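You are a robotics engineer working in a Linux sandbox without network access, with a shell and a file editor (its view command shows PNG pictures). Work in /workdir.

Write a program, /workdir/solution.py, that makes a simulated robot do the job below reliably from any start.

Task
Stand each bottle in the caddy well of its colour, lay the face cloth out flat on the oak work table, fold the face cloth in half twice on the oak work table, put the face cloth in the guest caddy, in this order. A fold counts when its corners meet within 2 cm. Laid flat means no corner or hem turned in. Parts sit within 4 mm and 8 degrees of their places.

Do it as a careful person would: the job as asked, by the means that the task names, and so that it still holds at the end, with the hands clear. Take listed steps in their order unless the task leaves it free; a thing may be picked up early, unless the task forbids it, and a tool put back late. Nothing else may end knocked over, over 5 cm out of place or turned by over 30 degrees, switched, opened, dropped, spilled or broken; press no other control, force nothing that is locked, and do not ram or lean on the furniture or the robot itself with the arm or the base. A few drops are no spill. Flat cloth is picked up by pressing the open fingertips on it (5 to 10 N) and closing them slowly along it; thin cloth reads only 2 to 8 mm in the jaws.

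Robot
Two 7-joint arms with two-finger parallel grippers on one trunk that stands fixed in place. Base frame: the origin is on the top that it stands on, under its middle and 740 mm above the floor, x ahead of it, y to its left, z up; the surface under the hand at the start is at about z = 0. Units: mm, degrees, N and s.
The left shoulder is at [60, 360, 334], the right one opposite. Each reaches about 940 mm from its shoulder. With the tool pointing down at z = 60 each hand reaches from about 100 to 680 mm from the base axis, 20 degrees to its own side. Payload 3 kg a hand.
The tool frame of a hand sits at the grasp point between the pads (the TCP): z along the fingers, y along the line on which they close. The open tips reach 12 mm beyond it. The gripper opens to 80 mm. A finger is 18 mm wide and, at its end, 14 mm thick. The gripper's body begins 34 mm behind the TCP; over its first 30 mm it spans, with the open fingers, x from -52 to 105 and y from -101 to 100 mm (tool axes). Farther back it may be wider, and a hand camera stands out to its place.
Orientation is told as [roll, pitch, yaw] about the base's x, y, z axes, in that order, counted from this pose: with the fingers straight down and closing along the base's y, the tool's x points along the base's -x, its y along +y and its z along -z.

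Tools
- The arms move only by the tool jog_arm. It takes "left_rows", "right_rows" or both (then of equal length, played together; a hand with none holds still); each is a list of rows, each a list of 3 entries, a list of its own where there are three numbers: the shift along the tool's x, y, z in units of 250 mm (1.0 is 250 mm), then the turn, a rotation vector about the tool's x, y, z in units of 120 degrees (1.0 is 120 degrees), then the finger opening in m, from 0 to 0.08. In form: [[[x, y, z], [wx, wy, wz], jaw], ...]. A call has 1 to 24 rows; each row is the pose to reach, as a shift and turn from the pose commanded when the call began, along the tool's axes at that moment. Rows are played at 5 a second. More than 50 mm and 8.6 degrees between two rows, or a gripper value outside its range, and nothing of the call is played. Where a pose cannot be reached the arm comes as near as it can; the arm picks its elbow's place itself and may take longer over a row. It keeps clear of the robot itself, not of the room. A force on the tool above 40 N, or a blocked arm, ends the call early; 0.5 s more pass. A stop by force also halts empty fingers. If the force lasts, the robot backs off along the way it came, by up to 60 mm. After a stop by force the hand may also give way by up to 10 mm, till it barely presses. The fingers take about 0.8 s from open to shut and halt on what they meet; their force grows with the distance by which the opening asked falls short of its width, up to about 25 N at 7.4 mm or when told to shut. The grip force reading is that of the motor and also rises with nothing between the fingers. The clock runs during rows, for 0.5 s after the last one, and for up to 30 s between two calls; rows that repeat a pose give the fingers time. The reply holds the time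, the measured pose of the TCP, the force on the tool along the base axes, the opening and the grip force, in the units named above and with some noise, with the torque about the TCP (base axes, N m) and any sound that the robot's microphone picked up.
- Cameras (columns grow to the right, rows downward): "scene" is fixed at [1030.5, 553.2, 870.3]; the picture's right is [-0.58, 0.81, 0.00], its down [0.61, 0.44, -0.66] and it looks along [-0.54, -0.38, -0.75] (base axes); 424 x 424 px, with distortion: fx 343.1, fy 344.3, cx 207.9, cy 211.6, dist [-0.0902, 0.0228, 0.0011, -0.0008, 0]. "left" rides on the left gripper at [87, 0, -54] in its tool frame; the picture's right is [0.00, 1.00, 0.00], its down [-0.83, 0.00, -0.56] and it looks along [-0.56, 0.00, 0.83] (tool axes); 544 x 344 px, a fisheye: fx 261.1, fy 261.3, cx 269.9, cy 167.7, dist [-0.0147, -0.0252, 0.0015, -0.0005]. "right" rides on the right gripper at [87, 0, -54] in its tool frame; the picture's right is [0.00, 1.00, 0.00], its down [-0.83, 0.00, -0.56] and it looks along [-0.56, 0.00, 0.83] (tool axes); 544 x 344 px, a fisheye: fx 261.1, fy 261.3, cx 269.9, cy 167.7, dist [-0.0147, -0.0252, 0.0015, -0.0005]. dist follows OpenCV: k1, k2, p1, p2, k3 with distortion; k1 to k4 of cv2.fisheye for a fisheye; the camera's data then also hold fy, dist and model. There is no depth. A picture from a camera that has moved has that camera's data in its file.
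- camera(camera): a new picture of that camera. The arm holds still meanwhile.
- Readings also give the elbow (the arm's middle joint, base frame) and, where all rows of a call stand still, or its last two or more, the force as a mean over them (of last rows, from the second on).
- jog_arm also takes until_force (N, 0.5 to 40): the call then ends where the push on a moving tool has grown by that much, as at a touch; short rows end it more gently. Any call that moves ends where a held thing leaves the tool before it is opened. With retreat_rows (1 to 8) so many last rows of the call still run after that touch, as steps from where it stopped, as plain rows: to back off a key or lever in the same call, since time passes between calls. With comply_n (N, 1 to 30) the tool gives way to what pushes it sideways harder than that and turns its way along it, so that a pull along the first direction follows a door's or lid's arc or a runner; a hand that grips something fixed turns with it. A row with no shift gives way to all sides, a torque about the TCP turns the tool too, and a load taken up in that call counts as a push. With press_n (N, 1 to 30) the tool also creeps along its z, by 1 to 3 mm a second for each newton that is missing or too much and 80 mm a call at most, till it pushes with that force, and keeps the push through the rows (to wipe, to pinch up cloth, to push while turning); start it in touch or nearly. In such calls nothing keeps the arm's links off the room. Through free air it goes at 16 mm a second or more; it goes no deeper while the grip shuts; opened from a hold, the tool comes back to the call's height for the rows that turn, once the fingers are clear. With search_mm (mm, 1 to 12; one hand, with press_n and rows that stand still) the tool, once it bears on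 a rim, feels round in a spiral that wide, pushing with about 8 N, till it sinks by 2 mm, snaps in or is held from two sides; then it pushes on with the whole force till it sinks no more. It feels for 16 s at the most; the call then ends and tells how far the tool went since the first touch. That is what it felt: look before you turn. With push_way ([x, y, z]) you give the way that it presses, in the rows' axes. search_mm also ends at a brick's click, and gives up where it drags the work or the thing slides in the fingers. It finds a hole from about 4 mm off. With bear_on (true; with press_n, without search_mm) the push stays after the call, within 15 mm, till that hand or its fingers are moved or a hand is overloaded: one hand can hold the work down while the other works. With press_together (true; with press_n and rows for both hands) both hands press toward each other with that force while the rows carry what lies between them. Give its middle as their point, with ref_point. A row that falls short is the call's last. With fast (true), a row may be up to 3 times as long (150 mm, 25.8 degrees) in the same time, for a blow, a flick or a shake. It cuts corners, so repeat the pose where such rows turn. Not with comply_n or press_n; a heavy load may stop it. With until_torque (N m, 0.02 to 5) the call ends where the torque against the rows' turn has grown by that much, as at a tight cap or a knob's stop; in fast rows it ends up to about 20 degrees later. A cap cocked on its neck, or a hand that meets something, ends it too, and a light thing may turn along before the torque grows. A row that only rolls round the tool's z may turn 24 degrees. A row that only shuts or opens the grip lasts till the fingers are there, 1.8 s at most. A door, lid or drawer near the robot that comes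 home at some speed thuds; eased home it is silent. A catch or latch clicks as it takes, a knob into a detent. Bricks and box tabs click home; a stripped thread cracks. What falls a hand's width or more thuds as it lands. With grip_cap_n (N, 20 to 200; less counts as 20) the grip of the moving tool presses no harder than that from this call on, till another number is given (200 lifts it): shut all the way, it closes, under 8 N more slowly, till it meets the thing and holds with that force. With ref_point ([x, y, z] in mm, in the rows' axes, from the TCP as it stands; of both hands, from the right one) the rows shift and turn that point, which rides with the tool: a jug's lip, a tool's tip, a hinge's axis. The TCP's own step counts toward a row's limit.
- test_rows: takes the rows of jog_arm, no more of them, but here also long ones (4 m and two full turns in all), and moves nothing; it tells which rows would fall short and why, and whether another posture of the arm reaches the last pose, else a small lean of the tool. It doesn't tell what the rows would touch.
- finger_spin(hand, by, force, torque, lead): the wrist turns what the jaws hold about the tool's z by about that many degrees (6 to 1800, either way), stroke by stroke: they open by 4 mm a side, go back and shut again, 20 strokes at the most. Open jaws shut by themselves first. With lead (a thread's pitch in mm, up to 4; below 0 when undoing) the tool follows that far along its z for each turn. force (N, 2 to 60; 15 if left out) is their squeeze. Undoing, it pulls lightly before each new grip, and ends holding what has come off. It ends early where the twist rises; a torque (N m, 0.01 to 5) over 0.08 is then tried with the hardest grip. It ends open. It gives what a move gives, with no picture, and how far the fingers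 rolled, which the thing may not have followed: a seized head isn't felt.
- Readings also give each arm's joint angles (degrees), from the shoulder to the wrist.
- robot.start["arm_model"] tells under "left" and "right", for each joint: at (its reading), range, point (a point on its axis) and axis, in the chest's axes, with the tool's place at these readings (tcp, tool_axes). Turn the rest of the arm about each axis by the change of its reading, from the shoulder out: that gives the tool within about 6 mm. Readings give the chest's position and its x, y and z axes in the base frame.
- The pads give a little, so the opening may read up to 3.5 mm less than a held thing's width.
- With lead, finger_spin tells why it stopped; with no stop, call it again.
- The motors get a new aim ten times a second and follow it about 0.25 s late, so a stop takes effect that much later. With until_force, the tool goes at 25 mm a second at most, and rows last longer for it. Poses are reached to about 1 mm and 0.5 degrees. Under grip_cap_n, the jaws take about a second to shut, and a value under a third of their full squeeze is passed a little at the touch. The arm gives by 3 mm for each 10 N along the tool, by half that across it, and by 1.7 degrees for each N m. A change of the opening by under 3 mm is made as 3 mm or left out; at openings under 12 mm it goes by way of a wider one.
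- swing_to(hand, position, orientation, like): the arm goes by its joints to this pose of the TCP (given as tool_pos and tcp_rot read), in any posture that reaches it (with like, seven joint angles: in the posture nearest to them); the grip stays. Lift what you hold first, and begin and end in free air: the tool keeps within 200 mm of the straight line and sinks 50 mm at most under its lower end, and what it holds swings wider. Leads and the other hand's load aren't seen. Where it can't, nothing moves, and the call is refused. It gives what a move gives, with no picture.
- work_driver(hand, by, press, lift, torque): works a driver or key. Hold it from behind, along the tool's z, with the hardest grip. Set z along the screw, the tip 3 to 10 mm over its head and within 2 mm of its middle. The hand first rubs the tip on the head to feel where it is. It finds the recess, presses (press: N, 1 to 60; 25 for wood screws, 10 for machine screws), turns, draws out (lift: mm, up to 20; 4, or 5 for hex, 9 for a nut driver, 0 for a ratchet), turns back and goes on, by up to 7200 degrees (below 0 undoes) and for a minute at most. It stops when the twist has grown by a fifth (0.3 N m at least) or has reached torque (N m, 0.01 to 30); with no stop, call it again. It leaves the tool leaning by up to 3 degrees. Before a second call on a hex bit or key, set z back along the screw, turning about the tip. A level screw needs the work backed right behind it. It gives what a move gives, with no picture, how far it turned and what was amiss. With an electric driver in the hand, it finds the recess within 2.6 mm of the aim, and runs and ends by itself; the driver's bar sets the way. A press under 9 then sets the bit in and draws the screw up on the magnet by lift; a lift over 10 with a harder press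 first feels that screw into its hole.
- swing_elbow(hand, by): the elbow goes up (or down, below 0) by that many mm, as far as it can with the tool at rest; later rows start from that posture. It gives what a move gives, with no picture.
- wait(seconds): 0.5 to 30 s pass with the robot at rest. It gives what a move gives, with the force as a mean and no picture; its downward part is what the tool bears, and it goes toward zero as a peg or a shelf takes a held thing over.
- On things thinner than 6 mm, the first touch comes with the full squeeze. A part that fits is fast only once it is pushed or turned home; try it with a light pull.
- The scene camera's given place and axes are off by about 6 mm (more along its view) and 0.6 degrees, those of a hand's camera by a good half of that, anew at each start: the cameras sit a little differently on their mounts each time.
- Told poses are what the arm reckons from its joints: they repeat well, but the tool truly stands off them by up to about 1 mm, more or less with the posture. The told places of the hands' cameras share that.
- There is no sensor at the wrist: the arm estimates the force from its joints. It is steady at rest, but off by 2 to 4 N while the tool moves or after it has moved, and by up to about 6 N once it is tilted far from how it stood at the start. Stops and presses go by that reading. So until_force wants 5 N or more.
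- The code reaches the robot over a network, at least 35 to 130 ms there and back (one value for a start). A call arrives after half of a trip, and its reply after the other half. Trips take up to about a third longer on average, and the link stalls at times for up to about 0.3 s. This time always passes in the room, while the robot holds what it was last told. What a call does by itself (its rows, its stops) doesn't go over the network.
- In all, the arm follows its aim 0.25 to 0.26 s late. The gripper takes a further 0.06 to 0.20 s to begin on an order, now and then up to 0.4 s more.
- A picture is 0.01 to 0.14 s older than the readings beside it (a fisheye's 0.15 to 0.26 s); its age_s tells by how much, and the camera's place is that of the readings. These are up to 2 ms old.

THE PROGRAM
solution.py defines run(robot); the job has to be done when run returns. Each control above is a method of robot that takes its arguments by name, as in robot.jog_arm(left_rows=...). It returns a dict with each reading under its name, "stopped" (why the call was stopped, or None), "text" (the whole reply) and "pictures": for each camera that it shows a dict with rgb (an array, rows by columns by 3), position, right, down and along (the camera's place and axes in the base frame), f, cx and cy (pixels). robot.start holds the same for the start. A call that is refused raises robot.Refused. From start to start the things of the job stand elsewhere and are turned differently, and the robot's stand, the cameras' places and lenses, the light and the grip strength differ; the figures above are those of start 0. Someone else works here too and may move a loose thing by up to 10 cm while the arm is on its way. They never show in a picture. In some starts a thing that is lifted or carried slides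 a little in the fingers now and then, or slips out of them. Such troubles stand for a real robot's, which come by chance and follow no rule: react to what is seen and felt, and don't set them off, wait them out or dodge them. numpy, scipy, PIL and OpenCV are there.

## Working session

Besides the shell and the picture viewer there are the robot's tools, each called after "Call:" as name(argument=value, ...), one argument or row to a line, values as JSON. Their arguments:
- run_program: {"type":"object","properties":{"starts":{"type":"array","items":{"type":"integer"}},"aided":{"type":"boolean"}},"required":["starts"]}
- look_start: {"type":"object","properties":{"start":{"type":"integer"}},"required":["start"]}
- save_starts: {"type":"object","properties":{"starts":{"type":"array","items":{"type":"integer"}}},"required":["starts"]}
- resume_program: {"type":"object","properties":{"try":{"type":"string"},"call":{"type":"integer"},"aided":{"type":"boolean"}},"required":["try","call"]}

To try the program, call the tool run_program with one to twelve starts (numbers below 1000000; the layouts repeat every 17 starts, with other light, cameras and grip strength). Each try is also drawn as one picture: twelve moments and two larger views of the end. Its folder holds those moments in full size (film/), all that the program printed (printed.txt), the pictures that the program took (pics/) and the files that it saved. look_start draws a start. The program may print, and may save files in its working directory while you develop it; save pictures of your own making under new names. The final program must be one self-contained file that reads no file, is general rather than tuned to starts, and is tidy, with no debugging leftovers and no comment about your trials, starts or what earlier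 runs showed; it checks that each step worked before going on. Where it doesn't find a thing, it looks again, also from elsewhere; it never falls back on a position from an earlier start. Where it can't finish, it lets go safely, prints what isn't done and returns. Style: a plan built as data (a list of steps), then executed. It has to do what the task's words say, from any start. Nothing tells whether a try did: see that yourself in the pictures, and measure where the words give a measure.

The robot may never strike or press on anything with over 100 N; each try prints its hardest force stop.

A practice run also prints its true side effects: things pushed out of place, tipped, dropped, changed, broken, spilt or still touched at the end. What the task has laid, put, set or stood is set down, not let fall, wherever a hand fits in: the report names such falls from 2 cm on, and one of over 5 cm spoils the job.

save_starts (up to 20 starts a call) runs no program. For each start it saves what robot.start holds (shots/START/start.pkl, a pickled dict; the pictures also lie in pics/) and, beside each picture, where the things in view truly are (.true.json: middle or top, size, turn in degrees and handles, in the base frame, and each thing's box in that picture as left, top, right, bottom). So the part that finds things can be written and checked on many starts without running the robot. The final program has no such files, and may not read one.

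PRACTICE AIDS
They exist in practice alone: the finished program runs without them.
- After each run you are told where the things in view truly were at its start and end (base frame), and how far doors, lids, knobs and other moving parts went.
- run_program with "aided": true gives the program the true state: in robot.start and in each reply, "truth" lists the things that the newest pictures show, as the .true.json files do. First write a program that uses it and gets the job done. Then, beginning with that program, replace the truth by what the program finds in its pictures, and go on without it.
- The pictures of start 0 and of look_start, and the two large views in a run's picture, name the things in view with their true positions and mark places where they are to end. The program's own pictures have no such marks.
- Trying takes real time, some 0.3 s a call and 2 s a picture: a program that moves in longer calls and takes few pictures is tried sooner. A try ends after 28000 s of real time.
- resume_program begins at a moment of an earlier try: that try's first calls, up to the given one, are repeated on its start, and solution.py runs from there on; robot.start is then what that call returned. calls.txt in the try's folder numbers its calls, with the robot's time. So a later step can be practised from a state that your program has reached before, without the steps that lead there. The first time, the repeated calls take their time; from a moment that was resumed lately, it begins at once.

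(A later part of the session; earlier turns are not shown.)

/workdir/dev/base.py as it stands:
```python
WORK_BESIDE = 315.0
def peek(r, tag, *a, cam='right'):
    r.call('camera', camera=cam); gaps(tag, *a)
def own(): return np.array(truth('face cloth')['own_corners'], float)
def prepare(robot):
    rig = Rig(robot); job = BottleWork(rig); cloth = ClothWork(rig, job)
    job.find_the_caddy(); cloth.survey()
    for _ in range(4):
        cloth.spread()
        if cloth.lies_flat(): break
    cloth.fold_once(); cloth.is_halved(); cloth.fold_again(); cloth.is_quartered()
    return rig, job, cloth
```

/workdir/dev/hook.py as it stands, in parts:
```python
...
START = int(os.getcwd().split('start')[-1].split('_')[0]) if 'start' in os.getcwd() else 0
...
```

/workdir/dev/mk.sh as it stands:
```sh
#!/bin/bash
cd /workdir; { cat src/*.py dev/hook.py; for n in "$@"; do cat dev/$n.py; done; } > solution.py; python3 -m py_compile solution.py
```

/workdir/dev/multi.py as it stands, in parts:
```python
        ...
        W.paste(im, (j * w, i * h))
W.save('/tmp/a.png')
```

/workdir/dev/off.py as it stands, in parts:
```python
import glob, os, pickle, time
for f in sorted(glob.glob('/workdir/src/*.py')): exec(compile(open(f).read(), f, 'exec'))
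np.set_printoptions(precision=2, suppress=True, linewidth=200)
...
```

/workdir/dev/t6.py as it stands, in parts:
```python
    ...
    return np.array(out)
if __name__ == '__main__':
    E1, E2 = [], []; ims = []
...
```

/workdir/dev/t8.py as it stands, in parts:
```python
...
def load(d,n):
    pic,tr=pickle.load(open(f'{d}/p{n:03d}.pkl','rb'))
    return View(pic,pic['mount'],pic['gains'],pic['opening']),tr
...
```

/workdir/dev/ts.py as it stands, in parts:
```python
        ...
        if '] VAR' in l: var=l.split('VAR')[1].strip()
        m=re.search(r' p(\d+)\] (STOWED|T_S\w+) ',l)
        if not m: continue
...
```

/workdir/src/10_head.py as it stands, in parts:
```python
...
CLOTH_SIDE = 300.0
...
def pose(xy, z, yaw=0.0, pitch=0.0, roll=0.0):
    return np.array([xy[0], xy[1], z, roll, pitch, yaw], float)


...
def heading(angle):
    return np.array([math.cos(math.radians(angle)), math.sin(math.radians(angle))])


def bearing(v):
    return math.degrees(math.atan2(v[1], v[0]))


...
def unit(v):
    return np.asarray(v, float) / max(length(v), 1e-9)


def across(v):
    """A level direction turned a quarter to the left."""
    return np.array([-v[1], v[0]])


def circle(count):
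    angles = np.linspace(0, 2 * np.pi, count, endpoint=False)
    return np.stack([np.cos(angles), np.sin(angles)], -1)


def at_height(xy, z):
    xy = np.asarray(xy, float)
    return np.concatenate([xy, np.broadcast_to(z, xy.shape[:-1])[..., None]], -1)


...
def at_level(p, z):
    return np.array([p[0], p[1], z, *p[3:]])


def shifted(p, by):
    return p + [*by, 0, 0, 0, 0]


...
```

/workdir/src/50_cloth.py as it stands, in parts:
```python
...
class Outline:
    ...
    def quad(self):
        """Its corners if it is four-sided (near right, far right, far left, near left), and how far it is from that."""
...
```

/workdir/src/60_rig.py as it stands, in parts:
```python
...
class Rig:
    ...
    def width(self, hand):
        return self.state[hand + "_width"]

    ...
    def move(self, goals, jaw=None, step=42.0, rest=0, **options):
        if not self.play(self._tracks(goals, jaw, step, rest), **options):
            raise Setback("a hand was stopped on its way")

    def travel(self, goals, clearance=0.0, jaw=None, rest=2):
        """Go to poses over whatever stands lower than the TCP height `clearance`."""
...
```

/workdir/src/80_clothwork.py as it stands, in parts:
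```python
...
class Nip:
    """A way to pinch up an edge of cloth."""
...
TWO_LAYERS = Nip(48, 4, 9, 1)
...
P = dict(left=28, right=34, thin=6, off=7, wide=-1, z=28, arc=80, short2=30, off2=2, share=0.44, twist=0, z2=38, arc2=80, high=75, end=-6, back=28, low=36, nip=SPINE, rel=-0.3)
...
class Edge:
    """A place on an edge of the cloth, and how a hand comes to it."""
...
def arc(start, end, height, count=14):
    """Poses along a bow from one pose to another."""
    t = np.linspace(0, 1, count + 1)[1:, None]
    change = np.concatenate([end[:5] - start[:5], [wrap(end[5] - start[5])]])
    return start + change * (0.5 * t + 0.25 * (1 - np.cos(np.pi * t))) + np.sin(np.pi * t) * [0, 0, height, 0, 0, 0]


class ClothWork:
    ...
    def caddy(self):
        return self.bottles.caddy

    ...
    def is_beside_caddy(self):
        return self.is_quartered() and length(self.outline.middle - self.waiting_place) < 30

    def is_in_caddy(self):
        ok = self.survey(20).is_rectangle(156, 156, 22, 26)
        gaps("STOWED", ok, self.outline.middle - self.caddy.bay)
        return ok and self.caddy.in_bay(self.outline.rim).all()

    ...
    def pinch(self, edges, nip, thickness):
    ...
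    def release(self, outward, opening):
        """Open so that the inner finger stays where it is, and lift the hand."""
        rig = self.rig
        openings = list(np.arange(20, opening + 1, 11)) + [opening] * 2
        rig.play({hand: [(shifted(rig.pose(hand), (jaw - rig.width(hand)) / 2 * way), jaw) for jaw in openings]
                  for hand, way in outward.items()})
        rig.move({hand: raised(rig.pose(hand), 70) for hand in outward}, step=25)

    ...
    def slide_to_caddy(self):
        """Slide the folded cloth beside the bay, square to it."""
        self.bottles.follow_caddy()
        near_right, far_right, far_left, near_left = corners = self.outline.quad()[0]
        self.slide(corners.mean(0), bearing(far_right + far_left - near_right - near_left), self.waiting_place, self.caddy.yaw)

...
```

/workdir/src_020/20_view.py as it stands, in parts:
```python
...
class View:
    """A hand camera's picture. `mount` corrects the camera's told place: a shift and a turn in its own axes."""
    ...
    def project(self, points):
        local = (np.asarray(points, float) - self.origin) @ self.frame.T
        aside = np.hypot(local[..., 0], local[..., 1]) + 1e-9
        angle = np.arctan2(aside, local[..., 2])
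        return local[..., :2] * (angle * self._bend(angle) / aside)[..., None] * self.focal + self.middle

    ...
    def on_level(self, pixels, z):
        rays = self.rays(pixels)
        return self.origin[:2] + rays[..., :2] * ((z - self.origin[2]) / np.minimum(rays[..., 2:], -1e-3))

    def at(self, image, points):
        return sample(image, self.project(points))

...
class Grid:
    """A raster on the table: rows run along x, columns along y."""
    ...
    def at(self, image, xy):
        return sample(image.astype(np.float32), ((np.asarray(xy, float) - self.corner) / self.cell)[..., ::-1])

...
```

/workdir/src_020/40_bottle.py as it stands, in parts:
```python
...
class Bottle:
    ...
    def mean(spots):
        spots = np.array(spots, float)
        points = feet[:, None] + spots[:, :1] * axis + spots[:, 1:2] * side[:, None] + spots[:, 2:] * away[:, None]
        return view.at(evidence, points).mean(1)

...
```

```bash
cd /workdir; cat src/60_rig.py src/70_job.py
```

```text
# ---------------------------------------------------------------- the robot

PARK = {"left": pose((330, 600), 330), "right": pose((430, -470), 300, 60)}


class Rig:
    """The robot, driven by poses in the base frame."""

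    def __init__(self, robot):
        self.robot = robot
        self.state = dict(robot.start)
        self.jaw = {hand: 80.0 for hand in HANDS}
        self.mount = {hand: np.zeros(6) for hand in HANDS}
        self.gains = {hand: oak_gains(robot.start["pictures"][hand]["rgb"]) for hand in HANDS}

    def call(self, control, **arguments):
        reply = getattr(self.robot, control)(**arguments)
        self.state.update(reply)
        return reply

    def pose(self, hand):
        return np.array([*self.state[hand + "_tool_pos"], *self.state[hand + "_tcp_rot"]], float)

    def width(self, hand):
        return self.state[hand + "_width"]

    def look(self, hand):
        picture = self.call("camera", camera=hand)["pictures"][hand]
        return View(picture, self.mount[hand], self.gains[hand], self.width(hand))

    def play(self, tracks, **options):
        """Play lists of (pose, opening), one per hand. False if the robot stopped or fell short."""
        for first in range(0, len(next(iter(tracks.values()))), 24):
            rows = {}
            for hand, track in tracks.items():
                here = self.pose(hand)
                back = axes(here).T
                rows[hand + "_rows"] = [
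                    [(back @ (p[:3] - here[:3]) / 250).tolist(),
                     (Rotation.from_matrix(back @ axes(p)).as_rotvec(degrees=True) / 120).tolist(),
                     min(max(float(jaw), 0.0), 80.0) / 1000] for p, jaw in track[first:first + 24]]
                self.jaw[hand] = track[first:first + 24][-1][1]
            reply = self.call("jog_arm", **rows, **options)
            if "left the tool" in (reply["stopped"] or "") and "press_n" not in options:
                raise Setback("it slipped out of the fingers")
            if reply["stopped"] or "out of reach" in reply["text"]:
                return False
        return True

    def _tracks(self, goals, jaw=None, step=42.0, rest=0):
        """Rows for each named hand along straight lines through a pose or a list of poses."""
        legs = {hand: [self._unwound(hand, p) for p in (self.pose(hand), *np.atleast_2d(goal))] for hand, goal in goals.items()}
        tracks = {hand: [] for hand in goals}
        for k in range(1, len(next(iter(legs.values())))):
            changes = [way[k] - way[k - 1] for way in legs.values()]
            count = max(1, *(math.ceil(max(length(c[:3]) / step, length(c[3:]) / 7.6)) for c in changes))
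            for hand, way in legs.items():
                opening = self.jaw[hand] if jaw is None else jaw
                tracks[hand] += [(self._skirt(hand, p), opening) for p in np.linspace(way[k - 1], way[k], count + 1)[1:]]
        return {hand: track + track[-1:] * rest for hand, track in tracks.items()}

    @staticmethod
    def _unwound(hand, p):
        """The same pose with its yaw counted the way that the wrist can turn."""
        return np.array([*p[:5], azimuth(hand, p) + WRIST_MIDDLE[hand] + wrist_turn(hand, p)])

    @staticmethod
    def _skirt(hand, p):
        """Bend a path outward where it would pass too near the arm's own base."""
        p = p.copy()
        outward = unit(p[:2] - SHOULDER[hand][:2])
        while stretch(hand, p) < STRETCH[0] - 8:
            p[:2] += outward
        return p

    def move(self, goals, jaw=None, step=42.0, rest=0, **options):
        if not self.play(self._tracks(goals, jaw, step, rest), **options):
            raise Setback("a hand was stopped on its way")

    def travel(self, goals, clearance=0.0, jaw=None, rest=2):
        """Go to poses over whatever stands lower than the TCP height `clearance`."""
        ways = {}
        for hand, goal in goals.items():
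            here = self.pose(hand)
            if length(goal[:2] - here[:2]) < 25:
                ways[hand] = np.linspace(here, goal, 4)[1:] if len(goals) > 1 else [goal]
            else:
                ways[hand] = [raised(here, max(clearance - here[2], 0)), raised(goal, max(clearance - goal[2], 0)), goal]
        self.move(ways, jaw=jaw, rest=rest)

    def settle(self, hand, goal, within=0.3):
        """Take out what is left of a small position error."""
        for _ in range(3):
            if length(self.pose(hand)[:3] - goal[:3]) <= within:
                return
            self.move({hand: goal}, rest=2)

    def grip(self, hands, opening):
        self.play({hand: [(self.pose(hand), opening)] * 3 for hand in hands})

    def touch(self, hand, goal, force=6.0, step=5.0):
        """Move gently toward a pose; True if something stopped the hand."""
        return not self.play(self._tracks({hand: goal}, step=step), until_force=force)

    def let_go(self):
        """Lower whatever the hands still hold until it is borne, open the fingers and lift the hands."""
        for hand in HANDS:
            if self.jaw[hand] == 0:
                if self.width(hand) > 2 and self.pose(hand)[2] > 20:
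                    with suppress(Setback):
                        self.touch(hand, at_level(self.pose(hand), 20.0))
                self.grip([hand], 52)
        for hand in HANDS:
            if self.pose(hand)[2] < 140:
                with suppress(Setback):
                    self.move({hand: at_level(self.pose(hand), 150.0)})

    def park(self, hands=HANDS):
        for hand in hands:
            if not self.parked([hand]):
                self.travel({hand: PARK[hand]}, 180, rest=0)

    def parked(self, hands=HANDS):
        return all(length(self.pose(hand)[:3] - PARK[hand][:3]) < 20 for hand in hands)

    def make_way_for(self, hand):
        self.park([other for other in HANDS if other != hand])

    def look_from(self, hand, lookout):
        self.make_way_for(hand)
        self.travel({hand: lookout}, 200, jaw=80)
        return self.look(hand)


# ---------------------------------------------------------------- the job: caddy and bottles

OVERVIEW = pose((450, -20), 330, 0, 17)
CADDY_LOOKOUTS = [pose((420, -350), 300, 0, 20), pose((470, -200), 340, 0, 25), pose((470, -480), 340, 0, 25)]
BOTTLE_LOOKOUTS = [("right", pose((400, 190), 270, 90, 0)), ("left", pose((420, 420), 260, 0, 15)),
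                   ("right", pose((450, -350), 300, 0, 25)), ("right", pose((360, -80), 300, 0, 34)),
                   ("left", pose((560, 330), 300, 0, 20)), ("right", pose((560, -200), 300, 90, 20))]
GRIP_HEIGHT, HOVER, CARRY = 56.0, 122.0, 155.0
ERECTING_PITCH = -22.0      # a lying bottle gripped at this pitch can be stood up with the hand clear of the table


class BottleWork:
    def __init__(self, rig):
        self.rig = rig
        self.caddy = None
        self.loose = {}         # the bottles outside the caddy, as last seen
        self.stood = []
        self.overview = None
        self.laid_at = np.full(2, np.inf)

    def find_the_caddy(self):
        """Find the caddy; its wells also serve to correct the right camera's mount."""
        rig = self.rig
        for lookout in CADDY_LOOKOUTS:
            rig.travel({"right": lookout, "left": PARK["left"]}, 200, jaw=80)
            first = rig.look("right")
            caddy = find_caddy(first)
            if not caddy:
                continue
            views = [first]
            for out, left, z, yaw, pitch in ((0, 0, 150, -60, 20), (15, 0, 135, 0, 0), (0, -10, 150, 90, 20), (0, 60, 125, 90, 0)):
                rig.travel({"right": pose(caddy.point(out, left), z, caddy.yaw + yaw, pitch)})
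                views.append(rig.look("right"))
            result = calibrate(views, caddy)
            if result:
                rig.mount["right"], self.caddy = result
                note("calib", *result)
                return
        raise Failure("the caddy was not found")

    def follow_caddy(self):
        """Look whether the caddy still stands where it stood. Returns the picture."""
        for lookout in CADDY_LOOKOUTS:
            view = self.rig.look_from("right", lookout)
            caddy = find_caddy(view, self.caddy)
            if caddy:
                note("caddy", caddy.middle - self.caddy.middle, caddy.yaw)
                if length(caddy.middle - self.caddy.middle) > 3 or abs(caddy.yaw - self.caddy.yaw) > 2:
                    self.caddy = Caddy(caddy.middle, caddy.yaw, self.caddy.colours)
                return view
        raise Failure("the caddy was not found again")

    def look_for_bottles(self):
        """Look round until each bottle that is still to be stood has been seen."""
        wanted = [colour for colour in HUES if colour not in self.stood and colour not in self.loose]
        best = {colour: (0.0, None) for colour in wanted}
        for hand, lookout in [("right", OVERVIEW)] + BOTTLE_LOOKOUTS:
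            view = self.rig.look_from(hand, lookout)
            if lookout is OVERVIEW:
                self.overview = view
            for colour in wanted:
                found = find_bottle(view, colour, self.caddy)
                note("survey", colour, [(round(s, 2), b and b.middle[:2].round()) for s, b in found])
                best[colour] = max(best[colour], *found, key=lambda candidate: candidate[0])
            if all(score > 0.45 for score, _ in best.values()):
                break
        self.loose.update({colour: bottle for colour, (score, bottle) in best.items() if score > 0.25})
        if not self.loose:
            raise Failure("not found: the " + " and the ".join(wanted) + " bottle")

    def grips(self, bottle, obstacles):
        """Ways to grip a bottle within reach and clear of the obstacles, as (merit, hand, pose), best first."""
        if bottle.upright:
            point = at_height(bottle.foot[:2], max(GRIP_HEIGHT, bottle.foot[2] + 48))
            turns = (0, -20, 20, -40, 40, -65, 65, -90)
            options = [(abs(turn) / 30, "right", self.caddy.yaw + 90 + turn, 0) for turn in turns]
            options += [(4 + abs(turn) / 30 + pitch / 8, hand, azimuth(hand, point) + turn, pitch)
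                        for hand in HANDS for turn in turns for pitch in (0, 10, 20, 30)]
        else:
            point = bottle.foot + bottle.axis * min(bottle.shape[0] - 2, 48)
            point[2] = max(point[2], BOTTLE_RADIUS) + 2
            yaw = bearing(-bottle.axis)
            options = [(9 + pitch / 8 + 3 * (hand == "left"), hand, yaw + turn, pitch)
                       for hand in HANDS for turn in (0, 180) for pitch in (0, 20, 35)]
            if length(bottle.middle[:2] - self.laid_at) < 50:
                options.append((3, "right", yaw, ERECTING_PITCH))
        ranked = []
        for cost, hand, yaw, pitch in options:
            grip = pose(point, point[2], yaw, pitch)
            room = hand_room(grip, 52, obstacles)
            if room > 0 and reaches(hand, grip, at_level(grip, CARRY)):
                ranked.append((min(room, 7) - cost, hand, grip))
        return sorted(ranked, key=lambda option: -option[0])

    def obstacles(self, colour):
        others = [bottle for bottle in self.loose.values() if bottle.colour != colour]
        others += [self.seated(other) for other in self.stood]
        return np.concatenate([np.zeros((0, 3))] + [bottle.skin() for bottle in others])

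    def seated(self, colour):
        return Bottle(colour, at_height(self.caddy.well(colour), CADDY_FLOOR), UP)

    def easiest_bottle(self):
        merits = {}
        for colour, bottle in self.loose.items():
            for merit, _, grip in self.grips(bottle, self.obstacles(colour))[:1]:
                merits[colour] = merit - length(grip[:2] - SHOULDER["right"][:2]) / 40
        if not merits:
            self.loose.clear()
            raise Setback("no bottle is within reach")
        return max(merits, key=merits.get)

    def pick_bottle(self, colour):
        """Look closely at a bottle and grip it. Returns the hand, and the bottle in its tool's axes."""
        rig = self.rig
        bottle, sure, hand, hover, choice = self.loose.pop(colour), False, None, None, 0
        for _ in range(6):
            options = self.grips(bottle, self.obstacles(colour))
            options = [option for option in options if option[1] == hand] or options
            if not options:
                self.loose[colour] = bottle
                raise Setback(f"the {colour} bottle is out of reach")
            grip = options[0][2]
            if sure and options[0][1] == hand and length(grip[:2] - hover[:2]) < 15:
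                break
            _, hand, hover = options[choice % len(options)]
            rig.make_way_for(hand)
            rig.travel({hand: at_level(hover, HOVER)}, HOVER + 10, jaw=52)
            found, seen = examine_bottle(rig.look(hand), bottle, self.caddy)
            note("hover", colour, hand, hover[3:], found, seen and seen.middle, seen and seen.axis)
            if not seen:
                raise Setback(f"the {colour} bottle is not where it was seen")
            confirmed = choice > 0 and length(seen.foot - bottle.foot) < 7 and seen.axis @ bottle.axis > 0.95
            bottle, sure = seen, found > (0.5 if confirmed else 0.75)
            choice = 0 if sure else choice + 3
        else:
            raise Setback(f"the {colour} bottle is hard to make out")
        rig.move({hand: [at_level(grip, HOVER), raised(grip, 40)]})
        if not rig.touch(hand, grip, force=9):
            rig.settle(hand, grip, 0.5)
        here = rig.pose(hand)
        if here[2] < grip[2] + 6:
            rig.grip([hand], 0)
        if not 22 < rig.width(hand) < 31:
            rig.grip([hand], 52)
            rig.move({hand: at_level(here, HOVER)})
            raise Setback(f"the {colour} bottle was missed")
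        held = bottle.in_tool(here)
        held.foot[1] = 0.0
        held.axis = unit([held.axis[0], 0.0, held.axis[2]])
        if abs(grip[4] - ERECTING_PITCH) < 1:
            held = Bottle(colour, at_height(bottle.foot[:2], BOTTLE_RADIUS), at_height(heading(grip[5] + 180), 0.0)).in_tool(here)
        return hand, held

    def free_places(self):
        """Places on the table beside the caddy, those with most bare oak round them first."""
        grid = Grid((300.0, 720.0, -300.0, 400.0), 6.0)
        bare = cv2.blur(self.overview.at(self.overview.evidence("oak"), at_height(grid.xy, 0.0)), (3, 3)) > 0.5
        bare &= (grid.xy - self.caddy.middle) @ heading(self.caddy.yaw + 90) > CADDY_HALF_WIDTH
        for bottle in self.loose.values():
            bare &= np.linalg.norm(grid.xy - bottle.middle[:2], axis=2) > 40
        specks = cv2.morphologyEx((~bare).astype(np.uint8), cv2.MORPH_OPEN, np.ones((7, 7)))
        room = cv2.distanceTransform(np.pad(1 - specks, 1), cv2.DIST_L2, 5)[1:-1, 1:-1] * grid.cell
        merit = np.minimum(room, 115) - 0.05 * np.linalg.norm(grid.xy - (560, 50), axis=2)
        return grid.xy.reshape(-1, 2)[np.argsort(-merit.ravel())]

    def set_down(self, hand, held):
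        """Put a bottle on a free place for a better grip: upright if this grip allows it, else lying."""
        rig, here = self.rig, self.rig.pose(hand)
        upright = -30 < held.tool_pitch() < 75
        for place in self.free_places():
            away = azimuth(hand, place)
            if upright:
                goal = pose(place, 0.0, away + (165 if held.tool_pitch() > 45 else 0), held.tool_pitch())
            else:
                goal = pose(place, 0.0, away - 15 + here[5] - bearing(held.in_room(here).axis), here[4])
            goal[2] = -held.in_room(goal).skin()[:, 2].min()
            if reaches(hand, goal, at_level(goal, CARRY)) and reaches("right", pose(place, CARRY + 20), pose(place, 10.0)):
                break
        note("set down", held.colour, goal)
        rig.move({hand: [at_level(here, CARRY), at_level(goal, CARRY), raised(goal, 14)]})
        rig.touch(hand, raised(goal, -10), 6, step=3)
        here = rig.pose(hand)
        rig.grip([hand], 52)
        back = here - np.concatenate([60 * axes(here)[:, 2], np.zeros(3)])
        rig.move({hand: [back, at_level(back, CARRY), pose(back, CARRY, here[5])]})
        self.loose[held.colour] = held.in_room(here)
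        self.laid_at = place

    def seat_bottle(self, held):
        """Stand a bottle that the right hand holds in its well. False if it still holds it."""
        rig, colour, yaw = self.rig, held.colour, self.caddy.yaw + 90
        rig.travel({"right": pose(self.caddy.well(colour) + 40 * heading(yaw), CARRY, yaw)}, CARRY)
        view = rig.look("right")
        fitted = fit_held_bottle(view, rig.pose("right"), held)
        held.foot, held.axis = fitted.foot, fitted.axis
        if view.at(view.evidence(colour), self.caddy.label(self.caddy.left_of(colour))).mean() < 0.2:
            return False
        traced = trace_well(view, self.caddy.well(colour), slack=8.0)
        note("well", colour, traced and traced[0] - self.caddy.well(colour))
        if traced:
            self.caddy.middle = self.caddy.middle + traced[0] - self.caddy.well(colour)
        if abs(held.tool_pitch()) > 4:
            return False
        foot = held.in_room(pose((0, 0), 0, yaw)).foot
        over = pose(self.caddy.well(colour) - foot[:2], WELL_TOP + 5 - foot[2], yaw)
        floor = CADDY_FLOOR - foot[2]
        rig.move({"right": [at_level(over, CARRY), over]}, rest=2)
        rig.settle("right", over, 0.25)
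        rig.touch("right", at_level(over, floor - 4), 7, step=3)
        note("down", rig.pose("right")[2] - floor)
        if floor + 12 < rig.pose("right")[2] < over[2]:
            rig.play({"right": [(rig.pose("right"), 0)] * 24}, press_n=8, search_mm=4)
            note("search", rig.pose("right")[:2] - over[:2], rig.pose("right")[2] - floor)
        if rig.pose("right")[2] > floor + 12:
            rig.move({"right": at_level(rig.pose("right"), CARRY)})
            return False
        rig.grip(["right"], 42)
        rig.move({"right": raised(rig.pose("right"), 70)}, rest=2)
        if not self.stands_in_well(rig.look("right"), colour):
            raise Setback(f"the {colour} bottle is not in its well")
        self.stood.append(colour)
        return True

    def stands_in_well(self, view, colour):
        bottle = self.seated(colour)
        found, fitted = fit_bottle(view, bottle, bottle.freedom()[:2], above=WELL_TOP + 4)
        cap = np.concatenate([bottle.skin()[-16:] - h * UP for h in (5.0, 10.0, 15.0)])
        coloured = view.at(view.evidence(colour), cap).mean()
        note("stands", colour, found, fitted.foot - bottle.foot, coloured)
        return coloured > (0.15 if found > 0.8 and length(fitted.foot - bottle.foot) < 5 else 0.4)

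    def stand_a_bottle(self):
        """Stand the easiest of the loose bottles in its well, or put it where it can be gripped for that."""
        if len(self.loose) + len(self.stood) < len(HUES):
            self.look_for_bottles()
        hand, held = self.pick_bottle(self.easiest_bottle())
        for_the_well = hand == "right" and abs(held.tool_pitch()) < 4
        if for_the_well and (self.seat_bottle(held) or self.seat_bottle(held)):
            return
        self.set_down(hand, held)
        if for_the_well:
            self.follow_caddy()

    def look_over_wells(self):
        view = self.follow_caddy()
        self.stood = [colour for colour in self.stood if self.stands_in_well(view, colour)]

    def found_caddy(self):
        return self.caddy is not None

    def have_stood(self, count):
        return len(self.stood) >= count
```

```bash
cd /workdir; ls runs | grep ^030; grep -n "CLOSE" runs/030_start24/log.txt | cut -c1-200; cat dev/lib0.py | head -40; python3 - <<'E'
import pickle
pic,tr=pickle.load(open('runs/030_start24/p020.pkl','rb'))
print(pic.keys()); 
for t in tr:
    if t['name'] in('face cloth','guest caddy'): print(t)
E
```

```text
030_start24
030_start25
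030_start26
030_start27
030_start28
030_start29
31:[193s w530 c87 p23] CLOSE [ 5. 15.  5.] [ 0. 11.  9.] [19. 10. 20.] 21 | 
32:[196s w535 c89 p24] CLOSE [ 5. 15.  5.] [ 0. 11.  9.] [19. 10. 20.] 21 | 
33:[198s w539 c91 p25] CLOSE [ 5. 15.  5.] [ 0. 11.  9.] [19. 10. 20.] 21 | 
38:[226s w607 c113 p30] CLOSE [ 5. 19.  2.] [ 1. 19.  7.] [19. 22. 15.] 29 | 
39:[229s w611 c115 p31] CLOSE [ 5. 19.  2.] [ 1. 19.  7.] [19. 22. 15.] 29 | 
40:[232s w615 c117 p32] CLOSE [ 5. 19.  2.] [ 1. 19.  7.] [19. 22. 15.] 29 | 
import math, json, pickle
import numpy as np
import cv2
from scipy.spatial.transform import Rotation as Rot

R0 = np.diag([-1.0, 1.0, -1.0])
def rpy(r, p, y):
    return Rot.from_euler('xyz', [r, p, y], degrees=True).as_matrix() @ R0
def to_rpy(R):
    return Rot.from_matrix(R @ R0.T).as_euler('xyz', degrees=True)

class Bot:
    def __init__(self, robot):
        self.r = robot
        self.s = robot.start
        self.jaw = {h: self.s[h + '_width'] for h in ('left', 'right')}
        self.n = 0
    def pos(self, h): return np.array(self.s[h + '_tool_pos'], float)
    def rot(self, h): return rpy(*self.s[h + '_tcp_rot'])
    def take(self, rep):
        s = dict(self.s); s.update(rep); self.s = s
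        return rep
    def rows(self, h, poses):
        p0, Q = self.pos(h), self.rot(h)
        return [[list(map(float, Q.T @ (np.array(p) - p0) / 250)),
                 list(map(float, Rot.from_matrix(Q.T @ R).as_rotvec(degrees=True) / 120)), float(j) / 1000] for p, R, j in poses]
    def count(self, h, p, R, step):
        d = np.linalg.norm(np.array(p) - self.pos(h))
        a = np.degrees(Rot.from_matrix(self.rot(h).T @ R).magnitude())
        return max(1, math.ceil(d / step), math.ceil(a / 8.0))
    def line(self, h, p, R, j, n):
        p0, Q = self.pos(h), self.rot(h)
        w = Rot.from_matrix(Q.T @ R).as_rotvec()
        return [(p0 + (np.array(p) - p0) * k / n, Q @ Rot.from_rotvec(w * k / n).as_matrix(), j) for k in range(1, n + 1)]
    def play(self, paths, **kw):
        n = len(next(iter(paths.values())))
        for a in range(0, n, 24):
            rep = self.take(self.r.jog_arm(**{h + '_rows': self.rows(h, ps[a:a + 24]) for h, ps in paths.items()}, **kw))
            if rep['stopped']:
                print('stopped:', rep['stopped']); break
dict_keys(['position', 'right', 'down', 'along', 'f', 'cx', 'cy', 'fy', 'dist', 'model', 'age_s', 'rgb', 'opening', 'mount', 'gains', 'pose', 'hand'])
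{'name': 'face cloth', 'centre': [296.0, -435.0, 18.0], 'corners': [[363.0, -497.0, 13.0], [367.0, -366.0, 9.0], [230.0, -352.0, 15.0], [221.0, -498.0, 19.0]], 'top_z': 49.0, 'own_corners': [[226.0, -362.0, 8.0], [230.0, -352.0, 15.0], [226.0, -357.0, 19.0], [246.0, -363.0, 27.0]], 'lies_open': 0.25}
{'name': 'guest caddy', 'top': [291.0, -425.0, 5.0], 'size': [220.0, 212.0], 'yaw': -90.0}
{'name': 'guest caddy', 'centre': [328.0, -425.0, 14.0], 'size': [232.0, 300.0, 28.0], 'yaw': -90.0, 'tilt': 0, 'foot_top_z': [0.0, 28.0]}
```

```bash
cd /workdir; cat > dev/cu.py <<'E'
import sys, re, glob, pickle
src=''.join(open(f).read() for f in sorted(glob.glob('/workdir/src/*.py')))
def note(*a): pass
gaps=note
exec(src)
def load(path):
    pic,tr=pickle.load(open(path,'rb'))
    v=View(pic,pic['mount'],pic['gains'],pic['opening'])
    t={}
    for x in tr or []: t.setdefault(x['name'],{}).update(x)
    return v,t
def tagged(prefix,tag):
    out=[]
    for d in sorted(glob.glob(f'/workdir/runs/{prefix}_start*')):
        ns=[int(re.search(r' p(\d+)\]',l).group(1)) for l in open(d+'/log.txt') if '] '+tag in l]
        out.append((d,[f'{d}/p{n:03d}.pkl' for n in ns]))
    return out
def ortho(v,area,z,cell=0.5):
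    g=Grid(area,cell)
    return g,v.at(v.picture['rgb'].astype(np.float32),at_height(g.xy,z))
def stretch_img(im):
    gr=im.mean(2); lo,hi=np.percentile(gr,[2,90])
    return np.clip((im-lo*0.8)/(hi*1.25-lo*0.8)*255,0,255).astype(np.uint8)
if __name__=='__main__':
    k=int(sys.argv[2]); tiles=[]
    for d,ps in tagged(sys.argv[1],'CLOSE'):
        v,t=load(ps[k]); c=np.array(t['face cloth']['own_corners'],float)
        b=t['guest caddy']['top']
        g,im=ortho(v,(b[0]-115,b[0]+115,b[1]-115,b[1]+115),22)
        im=np.ascontiguousarray(stretch_img(im))
        for p,col in zip(c,((255,0,0),(255,255,0),(0,0,255),(255,0,255))):
            q=v.on_level(v.project(p),22); u=((q-g.corner)/g.cell)[::-1]
            cv2.circle(im,tuple(int(x) for x in u),2,col,-1)
        im=np.ascontiguousarray(im[::-1,::-1]); cv2.putText(im,d[-7:],(5,15),0,0.5,(255,255,255))
        tiles.append(im)
    while len(tiles)%3: tiles.append(tiles[0]*0)
    cv2.imwrite('/tmp/a.png',np.vstack([np.hstack(tiles[i:i+3]) for i in range(0,len(tiles),3)])[:,:,::-1])
E
python3 dev/cu.py 030 0
```

```text
(no output)
```

View /tmp/a.png

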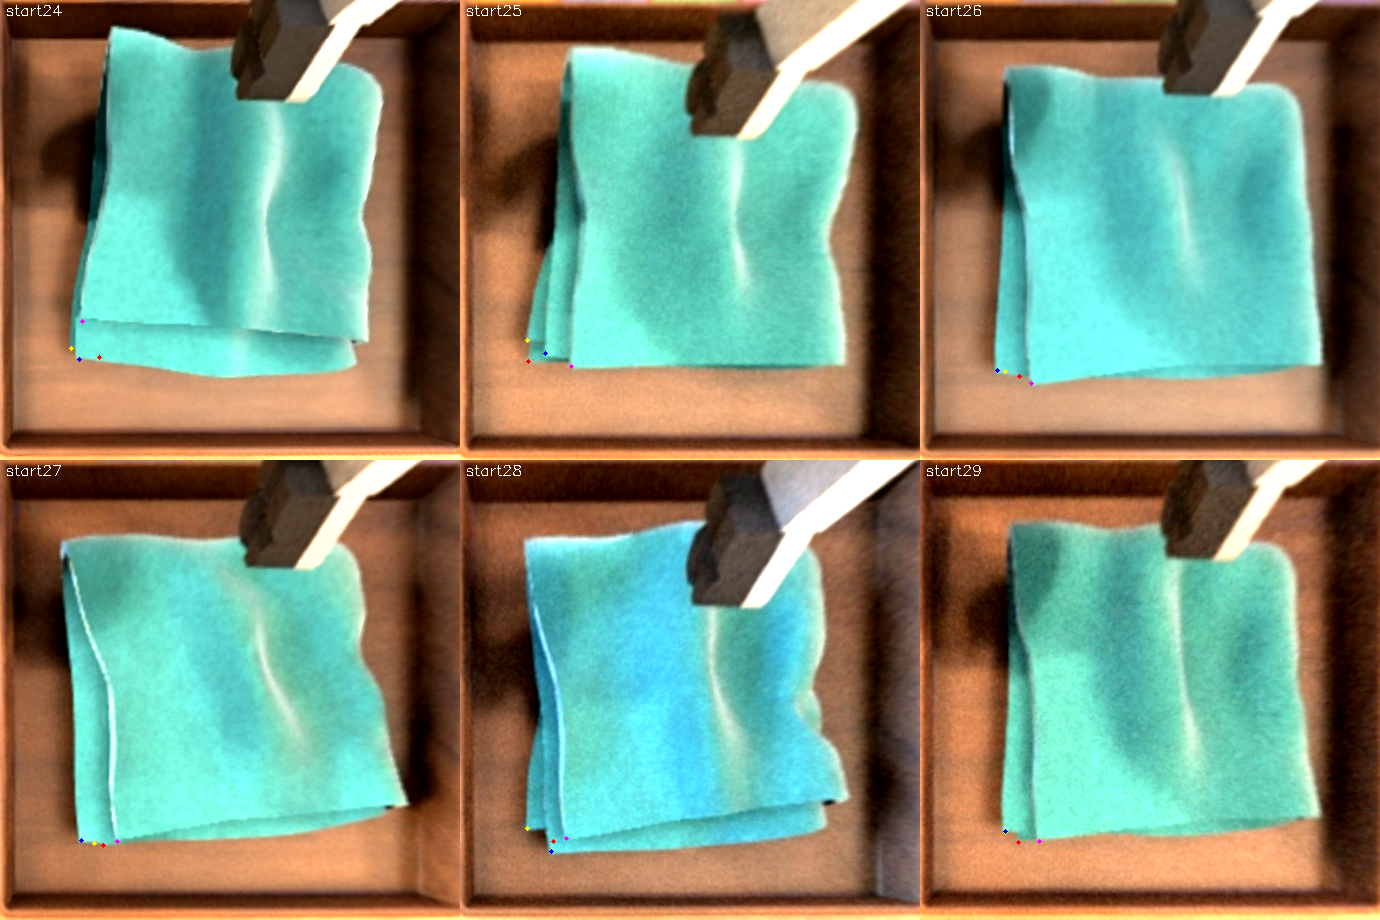

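```bash
cd /workdir; for f in s1 s2 s3 s5; do echo "--- $f"; cat dev/$f.py | cut -c1-220; done; cat dev/st.py
```

```text
--- s1
WORK_BESIDE = 315.0
def peek(r, tag, *a, cam='left'):
    r.call('camera', camera=cam); gaps(tag, *a)
def own(): return np.array(truth('face cloth')['own_corners'], float)
def prepare(robot):
    rig = Rig(robot); job = BottleWork(rig); cloth = ClothWork(rig, job)
    job.find_the_caddy(); cloth.survey()
    for _ in range(5):
        cloth.spread()
        if cloth.lies_flat(): break
    cloth.fold_once(); cloth.is_halved(); cloth.fold_again(); cloth.is_quartered()
    return rig, job, cloth
def straddle(self, depth, advance, pitch, press):
    rig = self.rig
    corners = self.outline.quad()[0]
    k = np.linalg.norm(corners - own()[:, :2].mean(0), axis=1).argmin()
    d = unit(corners.mean(0) - corners[k]); yaw = bearing(d)
    goal = pose(corners[k] + depth * d, 0, yaw, pitch); goal[:2] -= 12 * axes(goal)[:2, 2]
    self.come_down({'left': goal}, 80, 14)
    before = own()[:, :2].mean(0); z0 = rig.pose('left')[2]
    openings = [80] * 3 + list(np.arange(76, 13, -4)) + [0] * 3
    here = rig.pose('left')
    rig.play({'left': [(shifted(here, advance * (80 - max(o, 14)) / 66 * d), o) for o in openings]}, press_n=press)
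    rig.call('camera', camera='left')
    gaps('NIP', 'z', z0, rig.pose('left')[2], 'w', rig.width('left'), 'tipdepth', (rig.pose('left')[:2] - own()[:, :2]) @ d)
    return corners, d, yaw
def run(robot):
    rig, job, cloth = prepare(robot)
    V = [(26, 0, 0, 5), (26, 15, 0, 5), (32, 0, 0, 5), (40, 0, 0, 7), (26, 10, 20, 5), (26, 10, -20, 5)][START % 6]
    note('VAR', V)
    for cycle in range(3):
        corners, d, yaw = straddle(cloth, *V)
        here = rig.pose('left')
        if rig.width('left') > 3:
            try:
                rig.move({'left': [at_level(shifted(here, 20 * d), 90), at_level(shifted(here, 150 * d), 200), at_level(shifted(here, 175 * d), 260)]}, step=20, rest=3)
                peek(rig, 'HANG'); rig.call('camera', camera='scene')
                rig.move({'left': [at_level(shifted(here, a * d), z) for a, z in ((185, 205), (170, 185), (125, 150), (70, 100), (20, 50), (0, 26))]}, step=15, rest=2)
            except Setback as e: note('SETBACK', e)
        peek(rig, 'LAID')
        rig.play({'left': [(rig.pose('left'), o) for o in (25, 40, 55, 70, 80, 80)]})
        rig.move({'left': raised(rig.pose('left'), 80)}, step=20)
        cloth.is_quartered()
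--- s2
def carry(self, to, floor, yaw0, yaw1, opening, press, shift):
    rig = self.rig
    corners = self.outline.quad()[0]; c = corners.mean(0)
    turn = wrap(bearing(corners[1] + corners[2] - corners[0] - corners[3]), 90.0)
    off = unit(own()[:, :2].mean(0) - c) * shift
    goal = pose(c + off, 0, yaw0 + turn, 20); goal[:2] -= 12 * axes(goal)[:2, 2]
    self.come_down({'right': goal}, opening, 35)
    z0 = rig.pose('right')[2]
    openings = [opening] * 3 + list(np.arange(opening - 4, 19, -4)) + [0] * 3
    rig.play({'right': [(rig.pose('right'), o) for o in openings]}, press_n=press)
    here = rig.pose('right')
    peek(rig, 'NIP', 'z', z0, here[2], 'w', rig.width('right'))
    o2 = Rotation.from_euler('z', yaw1 - yaw0 - turn, degrees=True).apply([*off, 0])[:2]
    end = pose(to + o2, here[2] + floor, yaw1, 20); end[:2] -= 12 * axes(end)[:2, 2]
    rig.move({'right': [at_level(here, 125)]}, step=15, rest=2); peek(rig, 'HANG'); rig.call('camera', camera='scene')
    rig.move({'right': [at_level(end, 125), raised(end, 12)]}, step=15, rest=1)
    rig.touch('right', raised(end, -8), 5, 4)
    peek(rig, 'LAID', rig.pose('right')[2] - end[2])
    rig.play({'right': [(rig.pose('right'), o) for o in list(np.arange(24, opening + 1, 4)) + [opening] * 2]}, press_n=3)
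    rig.move({'right': raised(rig.pose('right'), 80)}, step=20)
    self.expected = to
    self.is_quartered()
def run(robot):
    rig, job, cloth = prepare(robot)
    yaw, opening, press, shift = V = [(0, 80, 5, 0), (90, 80, 5, 0), (0, 80, 10, 0), (90, 80, 10, 0), (0, 64, 7, 0), (45, 80, 7, 20)][START % 6]
    note('VAR', V)
    home = cloth.outline.middle - (0, 70)
    try:
        carry(cloth, job.caddy.bay, 5, yaw, 0 if yaw != 45 else 45, opening, press, shift)
        carry(cloth, home, -5, 0, 0, opening, press, 0)
        carry(cloth, job.caddy.bay, 5, 90, 0, opening, press, 0)
    except Setback as e: note('SETBACK', e); rig.let_go()
--- s3
def run(robot):
    rig, job, cloth = prepare(robot)
    V = [dict(), dict(high=60), dict(back=15, low=32, rel=1), dict(nip=Nip(48, 6, 0, 0)), dict(nip=Nip(28, 6, 0, 0)), dict(back=20, low=32, nip=TWO_LAYERS, rel=0.3)][START % 6]
    P.update(V); note('VAR', V)
    cloth.slide_to_caddy(); cloth.is_beside_caddy(); cloth.stow(); cloth.is_in_caddy()
--- s5
def trial(self, nip):
    rig, left = self.rig, heading(self.caddy.yaw + 90)
    corners = self.outline.quad()[0]
    self.pinch({"right": Edge(corners[:2].mean(0), left, self.caddy.yaw, 20)}, nip, 30)
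    peek(rig, "NIP", rig.pose("right")[2], rig.width("right"))
    here = rig.pose("right")
    there = shifted(here, self.caddy.bay - corners.mean(0) - 16 * left)
    def go(path, step=15):
        rig.move({"right": [at_level(shifted(p, aside * left), z) for p, aside, z in path]}, step=step, rest=2)
    def finish(k):
        peek(rig, f"T_L{k}")
        go([(there, 22, 32)], 6); peek(rig, f"T_B{k}")
    def hang(k):
        go([(there, 40, 70), (there, 110, 150), (there, 125, 200), (there, 230, 200)]); peek(rig, f"T_H{k}")
    go([(here, -10, 78), (there, 70, 78), (there, 20, 59), (there, 0, 32)]); finish(0)
    hang(1); go([(there, 230, 165), (there, 130, 150), (there, 0, 32)]); finish(1)
    hang(2); go([(there, 230, 165), (there, 150, 150), (there, 70, 120), (there, 20, 75), (there, 0, 32)]); finish(2)
    hang(3); go([(there, 230, 165), (there, 150, 110), (there, 90, 55), (there, 50, 36), (there, 0, 32)]); finish(3)
    self.expected = self.caddy.bay
    self.release({"right": 0.3 * left}, 53)
def run(robot):
    P.update(dict(left=27, right=32, off=9, off2=3, short2=32))
    rig, job, cloth = prepare(robot)
    V = [TWO_LAYERS, SPINE][START % 2]
    note('VAR', V)
    cloth.slide_to_caddy(); cloth.is_beside_caddy(); trial(cloth, V); cloth.is_in_caddy()
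import sys,glob,re,numpy as np
nums=lambda s:[float(x) for x in re.findall(r'-?\d+\.?\d*',s)]
out=[]
for pre in sys.argv[1:]:
  for d in sorted(glob.glob(f'/workdir/runs/{pre}*')):
    L=open(d+'/log.txt').read().split('\n'); st={}; var=''
    for l in L:
        m=re.search(r'\] (FOLD2|NIP|LAID|BACK|STOWED) (.*)',l)
        if m: st[m.group(1)]=nums(m.group(2))
        if '] VAR' in l: var=l.split('VAR')[1].replace("'",'').replace('opening=','').replace('outside=','').replace('tilt=','').replace('scoop=','')
    if 'STOWED' not in st: out.append((var,d+' no stow')); continue
    g=lambda k:np.array(st[k][:9]).reshape(3,3)[:,:2]
    f=lambda a:' '.join(f'{x:3.0f},{y:3.0f}' for x,y in a)
    mid=[l for l in L if '] STOWED' in l][-1].split('mid')[1].split('bay')[0]
    s=f"{d.split('start')[-1]:>4} F2 {f(g('FOLD2'))} ={st['FOLD2'][9]:2.0f}"
    for k in ('NIP','LAID','BACK'):
        if k in st: dd=g(k)-g('FOLD2'); s+=f" {k[0]} {dd[1,1]:3.0f}{dd[2,1]:4.0f}"
    s+=f" | d {f(g('STOWED')-g('FOLD2'))} -> {st['STOWED'][9]:2.0f} mid{mid}"+(f"w{st['NIP'][-1]}" if 'NIP' in st else '')
    out.append((var,s))
last=None
for v,s in sorted(out):
    if v!=last: print('#',v); last=v
    print(s)
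```

```bash
cd /workdir; cat > dev/s7.py <<'E'
def fold_again(self):
    rig = self.rig
    near_right, far_right, far_left, near_left = self.outline.quad()[0]
    start, end = (near + P["share"] * (far - near) for near, far in ((near_left, far_left), (near_right, far_right)))
    way = unit(end - start)
    self.pinch({"right": Edge(start, way, bearing(way) + 90)}, TWO_LAYERS, 14)
    goal = pose(end - P["short2"] * way + P["off2"] * across(way), P["z2"], bearing(way) + 90)
    self.expected = self.expected + CLOTH_SIDE / 4 * way
    rig.move({"right": arc(rig.pose("right"), goal, P["arc2"])}, rest=2)
    self.release({"right": way}, 75)
ClothWork.fold_again = fold_again
def stow(self):
    rig, left = self.rig, heading(self.caddy.yaw + 90)
    corners = self.outline.quad()[0]
    self.pinch({"right": Edge(corners[:2].mean(0), left, self.caddy.yaw, 20)}, P["nip"], 30)
    peek(rig, "NIP", rig.pose("right")[2], rig.width("right"))
    here = rig.pose("right")
    there = shifted(here, self.caddy.bay - corners.mean(0) + P["end"] * left)
    high, low = P["high"], P["low"]
    path = [(here, -10, high), (there, 70, high), (there, 20, 0.5 * high + 20), (there, 0, low)]
    self.expected = self.caddy.bay
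    rig.move({"right": [at_level(shifted(p, aside * left), z) for p, aside, z in path]}, step=15, rest=2)
    peek(rig, "LAID")
    if P["back"]: rig.move({"right": at_level(shifted(there, P["back"] * left), low)}, step=6, rest=2)
    self.release({"right": P["rel"] * left}, P["open"])
ClothWork.stow = stow
def closeup(self):
    self.rig.travel({"right": pose(self.caddy.bay + (30, 40), 170, 0, 20)}, 110, jaw=80); peek(self.rig, "CLOSE")
MIRROR = dict(left=32, right=27, off=-9, off2=2, short2=31, back=0, low=32, high=78, end=0, rel=1, open=53)
E
cat > dev/s8.py <<'E'
def run(robot):
    P.update(MIRROR)
    rig, job, cloth = prepare(robot)
    V = dict(nip=[Nip(48,4,9,1), Nip(56,5,12,1), Nip(64,6,10,1), Nip(48,6,14,1), Nip(56,10,9,0.5), Nip(40,4,14,1)][START % 6])
    P.update(V); note('VAR', V)
    cloth.slide_to_caddy(); cloth.is_beside_caddy(); cloth.stow(); cloth.is_in_caddy(); closeup(cloth)
E
sed -i 's/^WORK_BESIDE = 315.0/WORK_BESIDE = 335.0/' dev/base.py; dev/mk.sh base s7 s8
```

```text
(no output)
```

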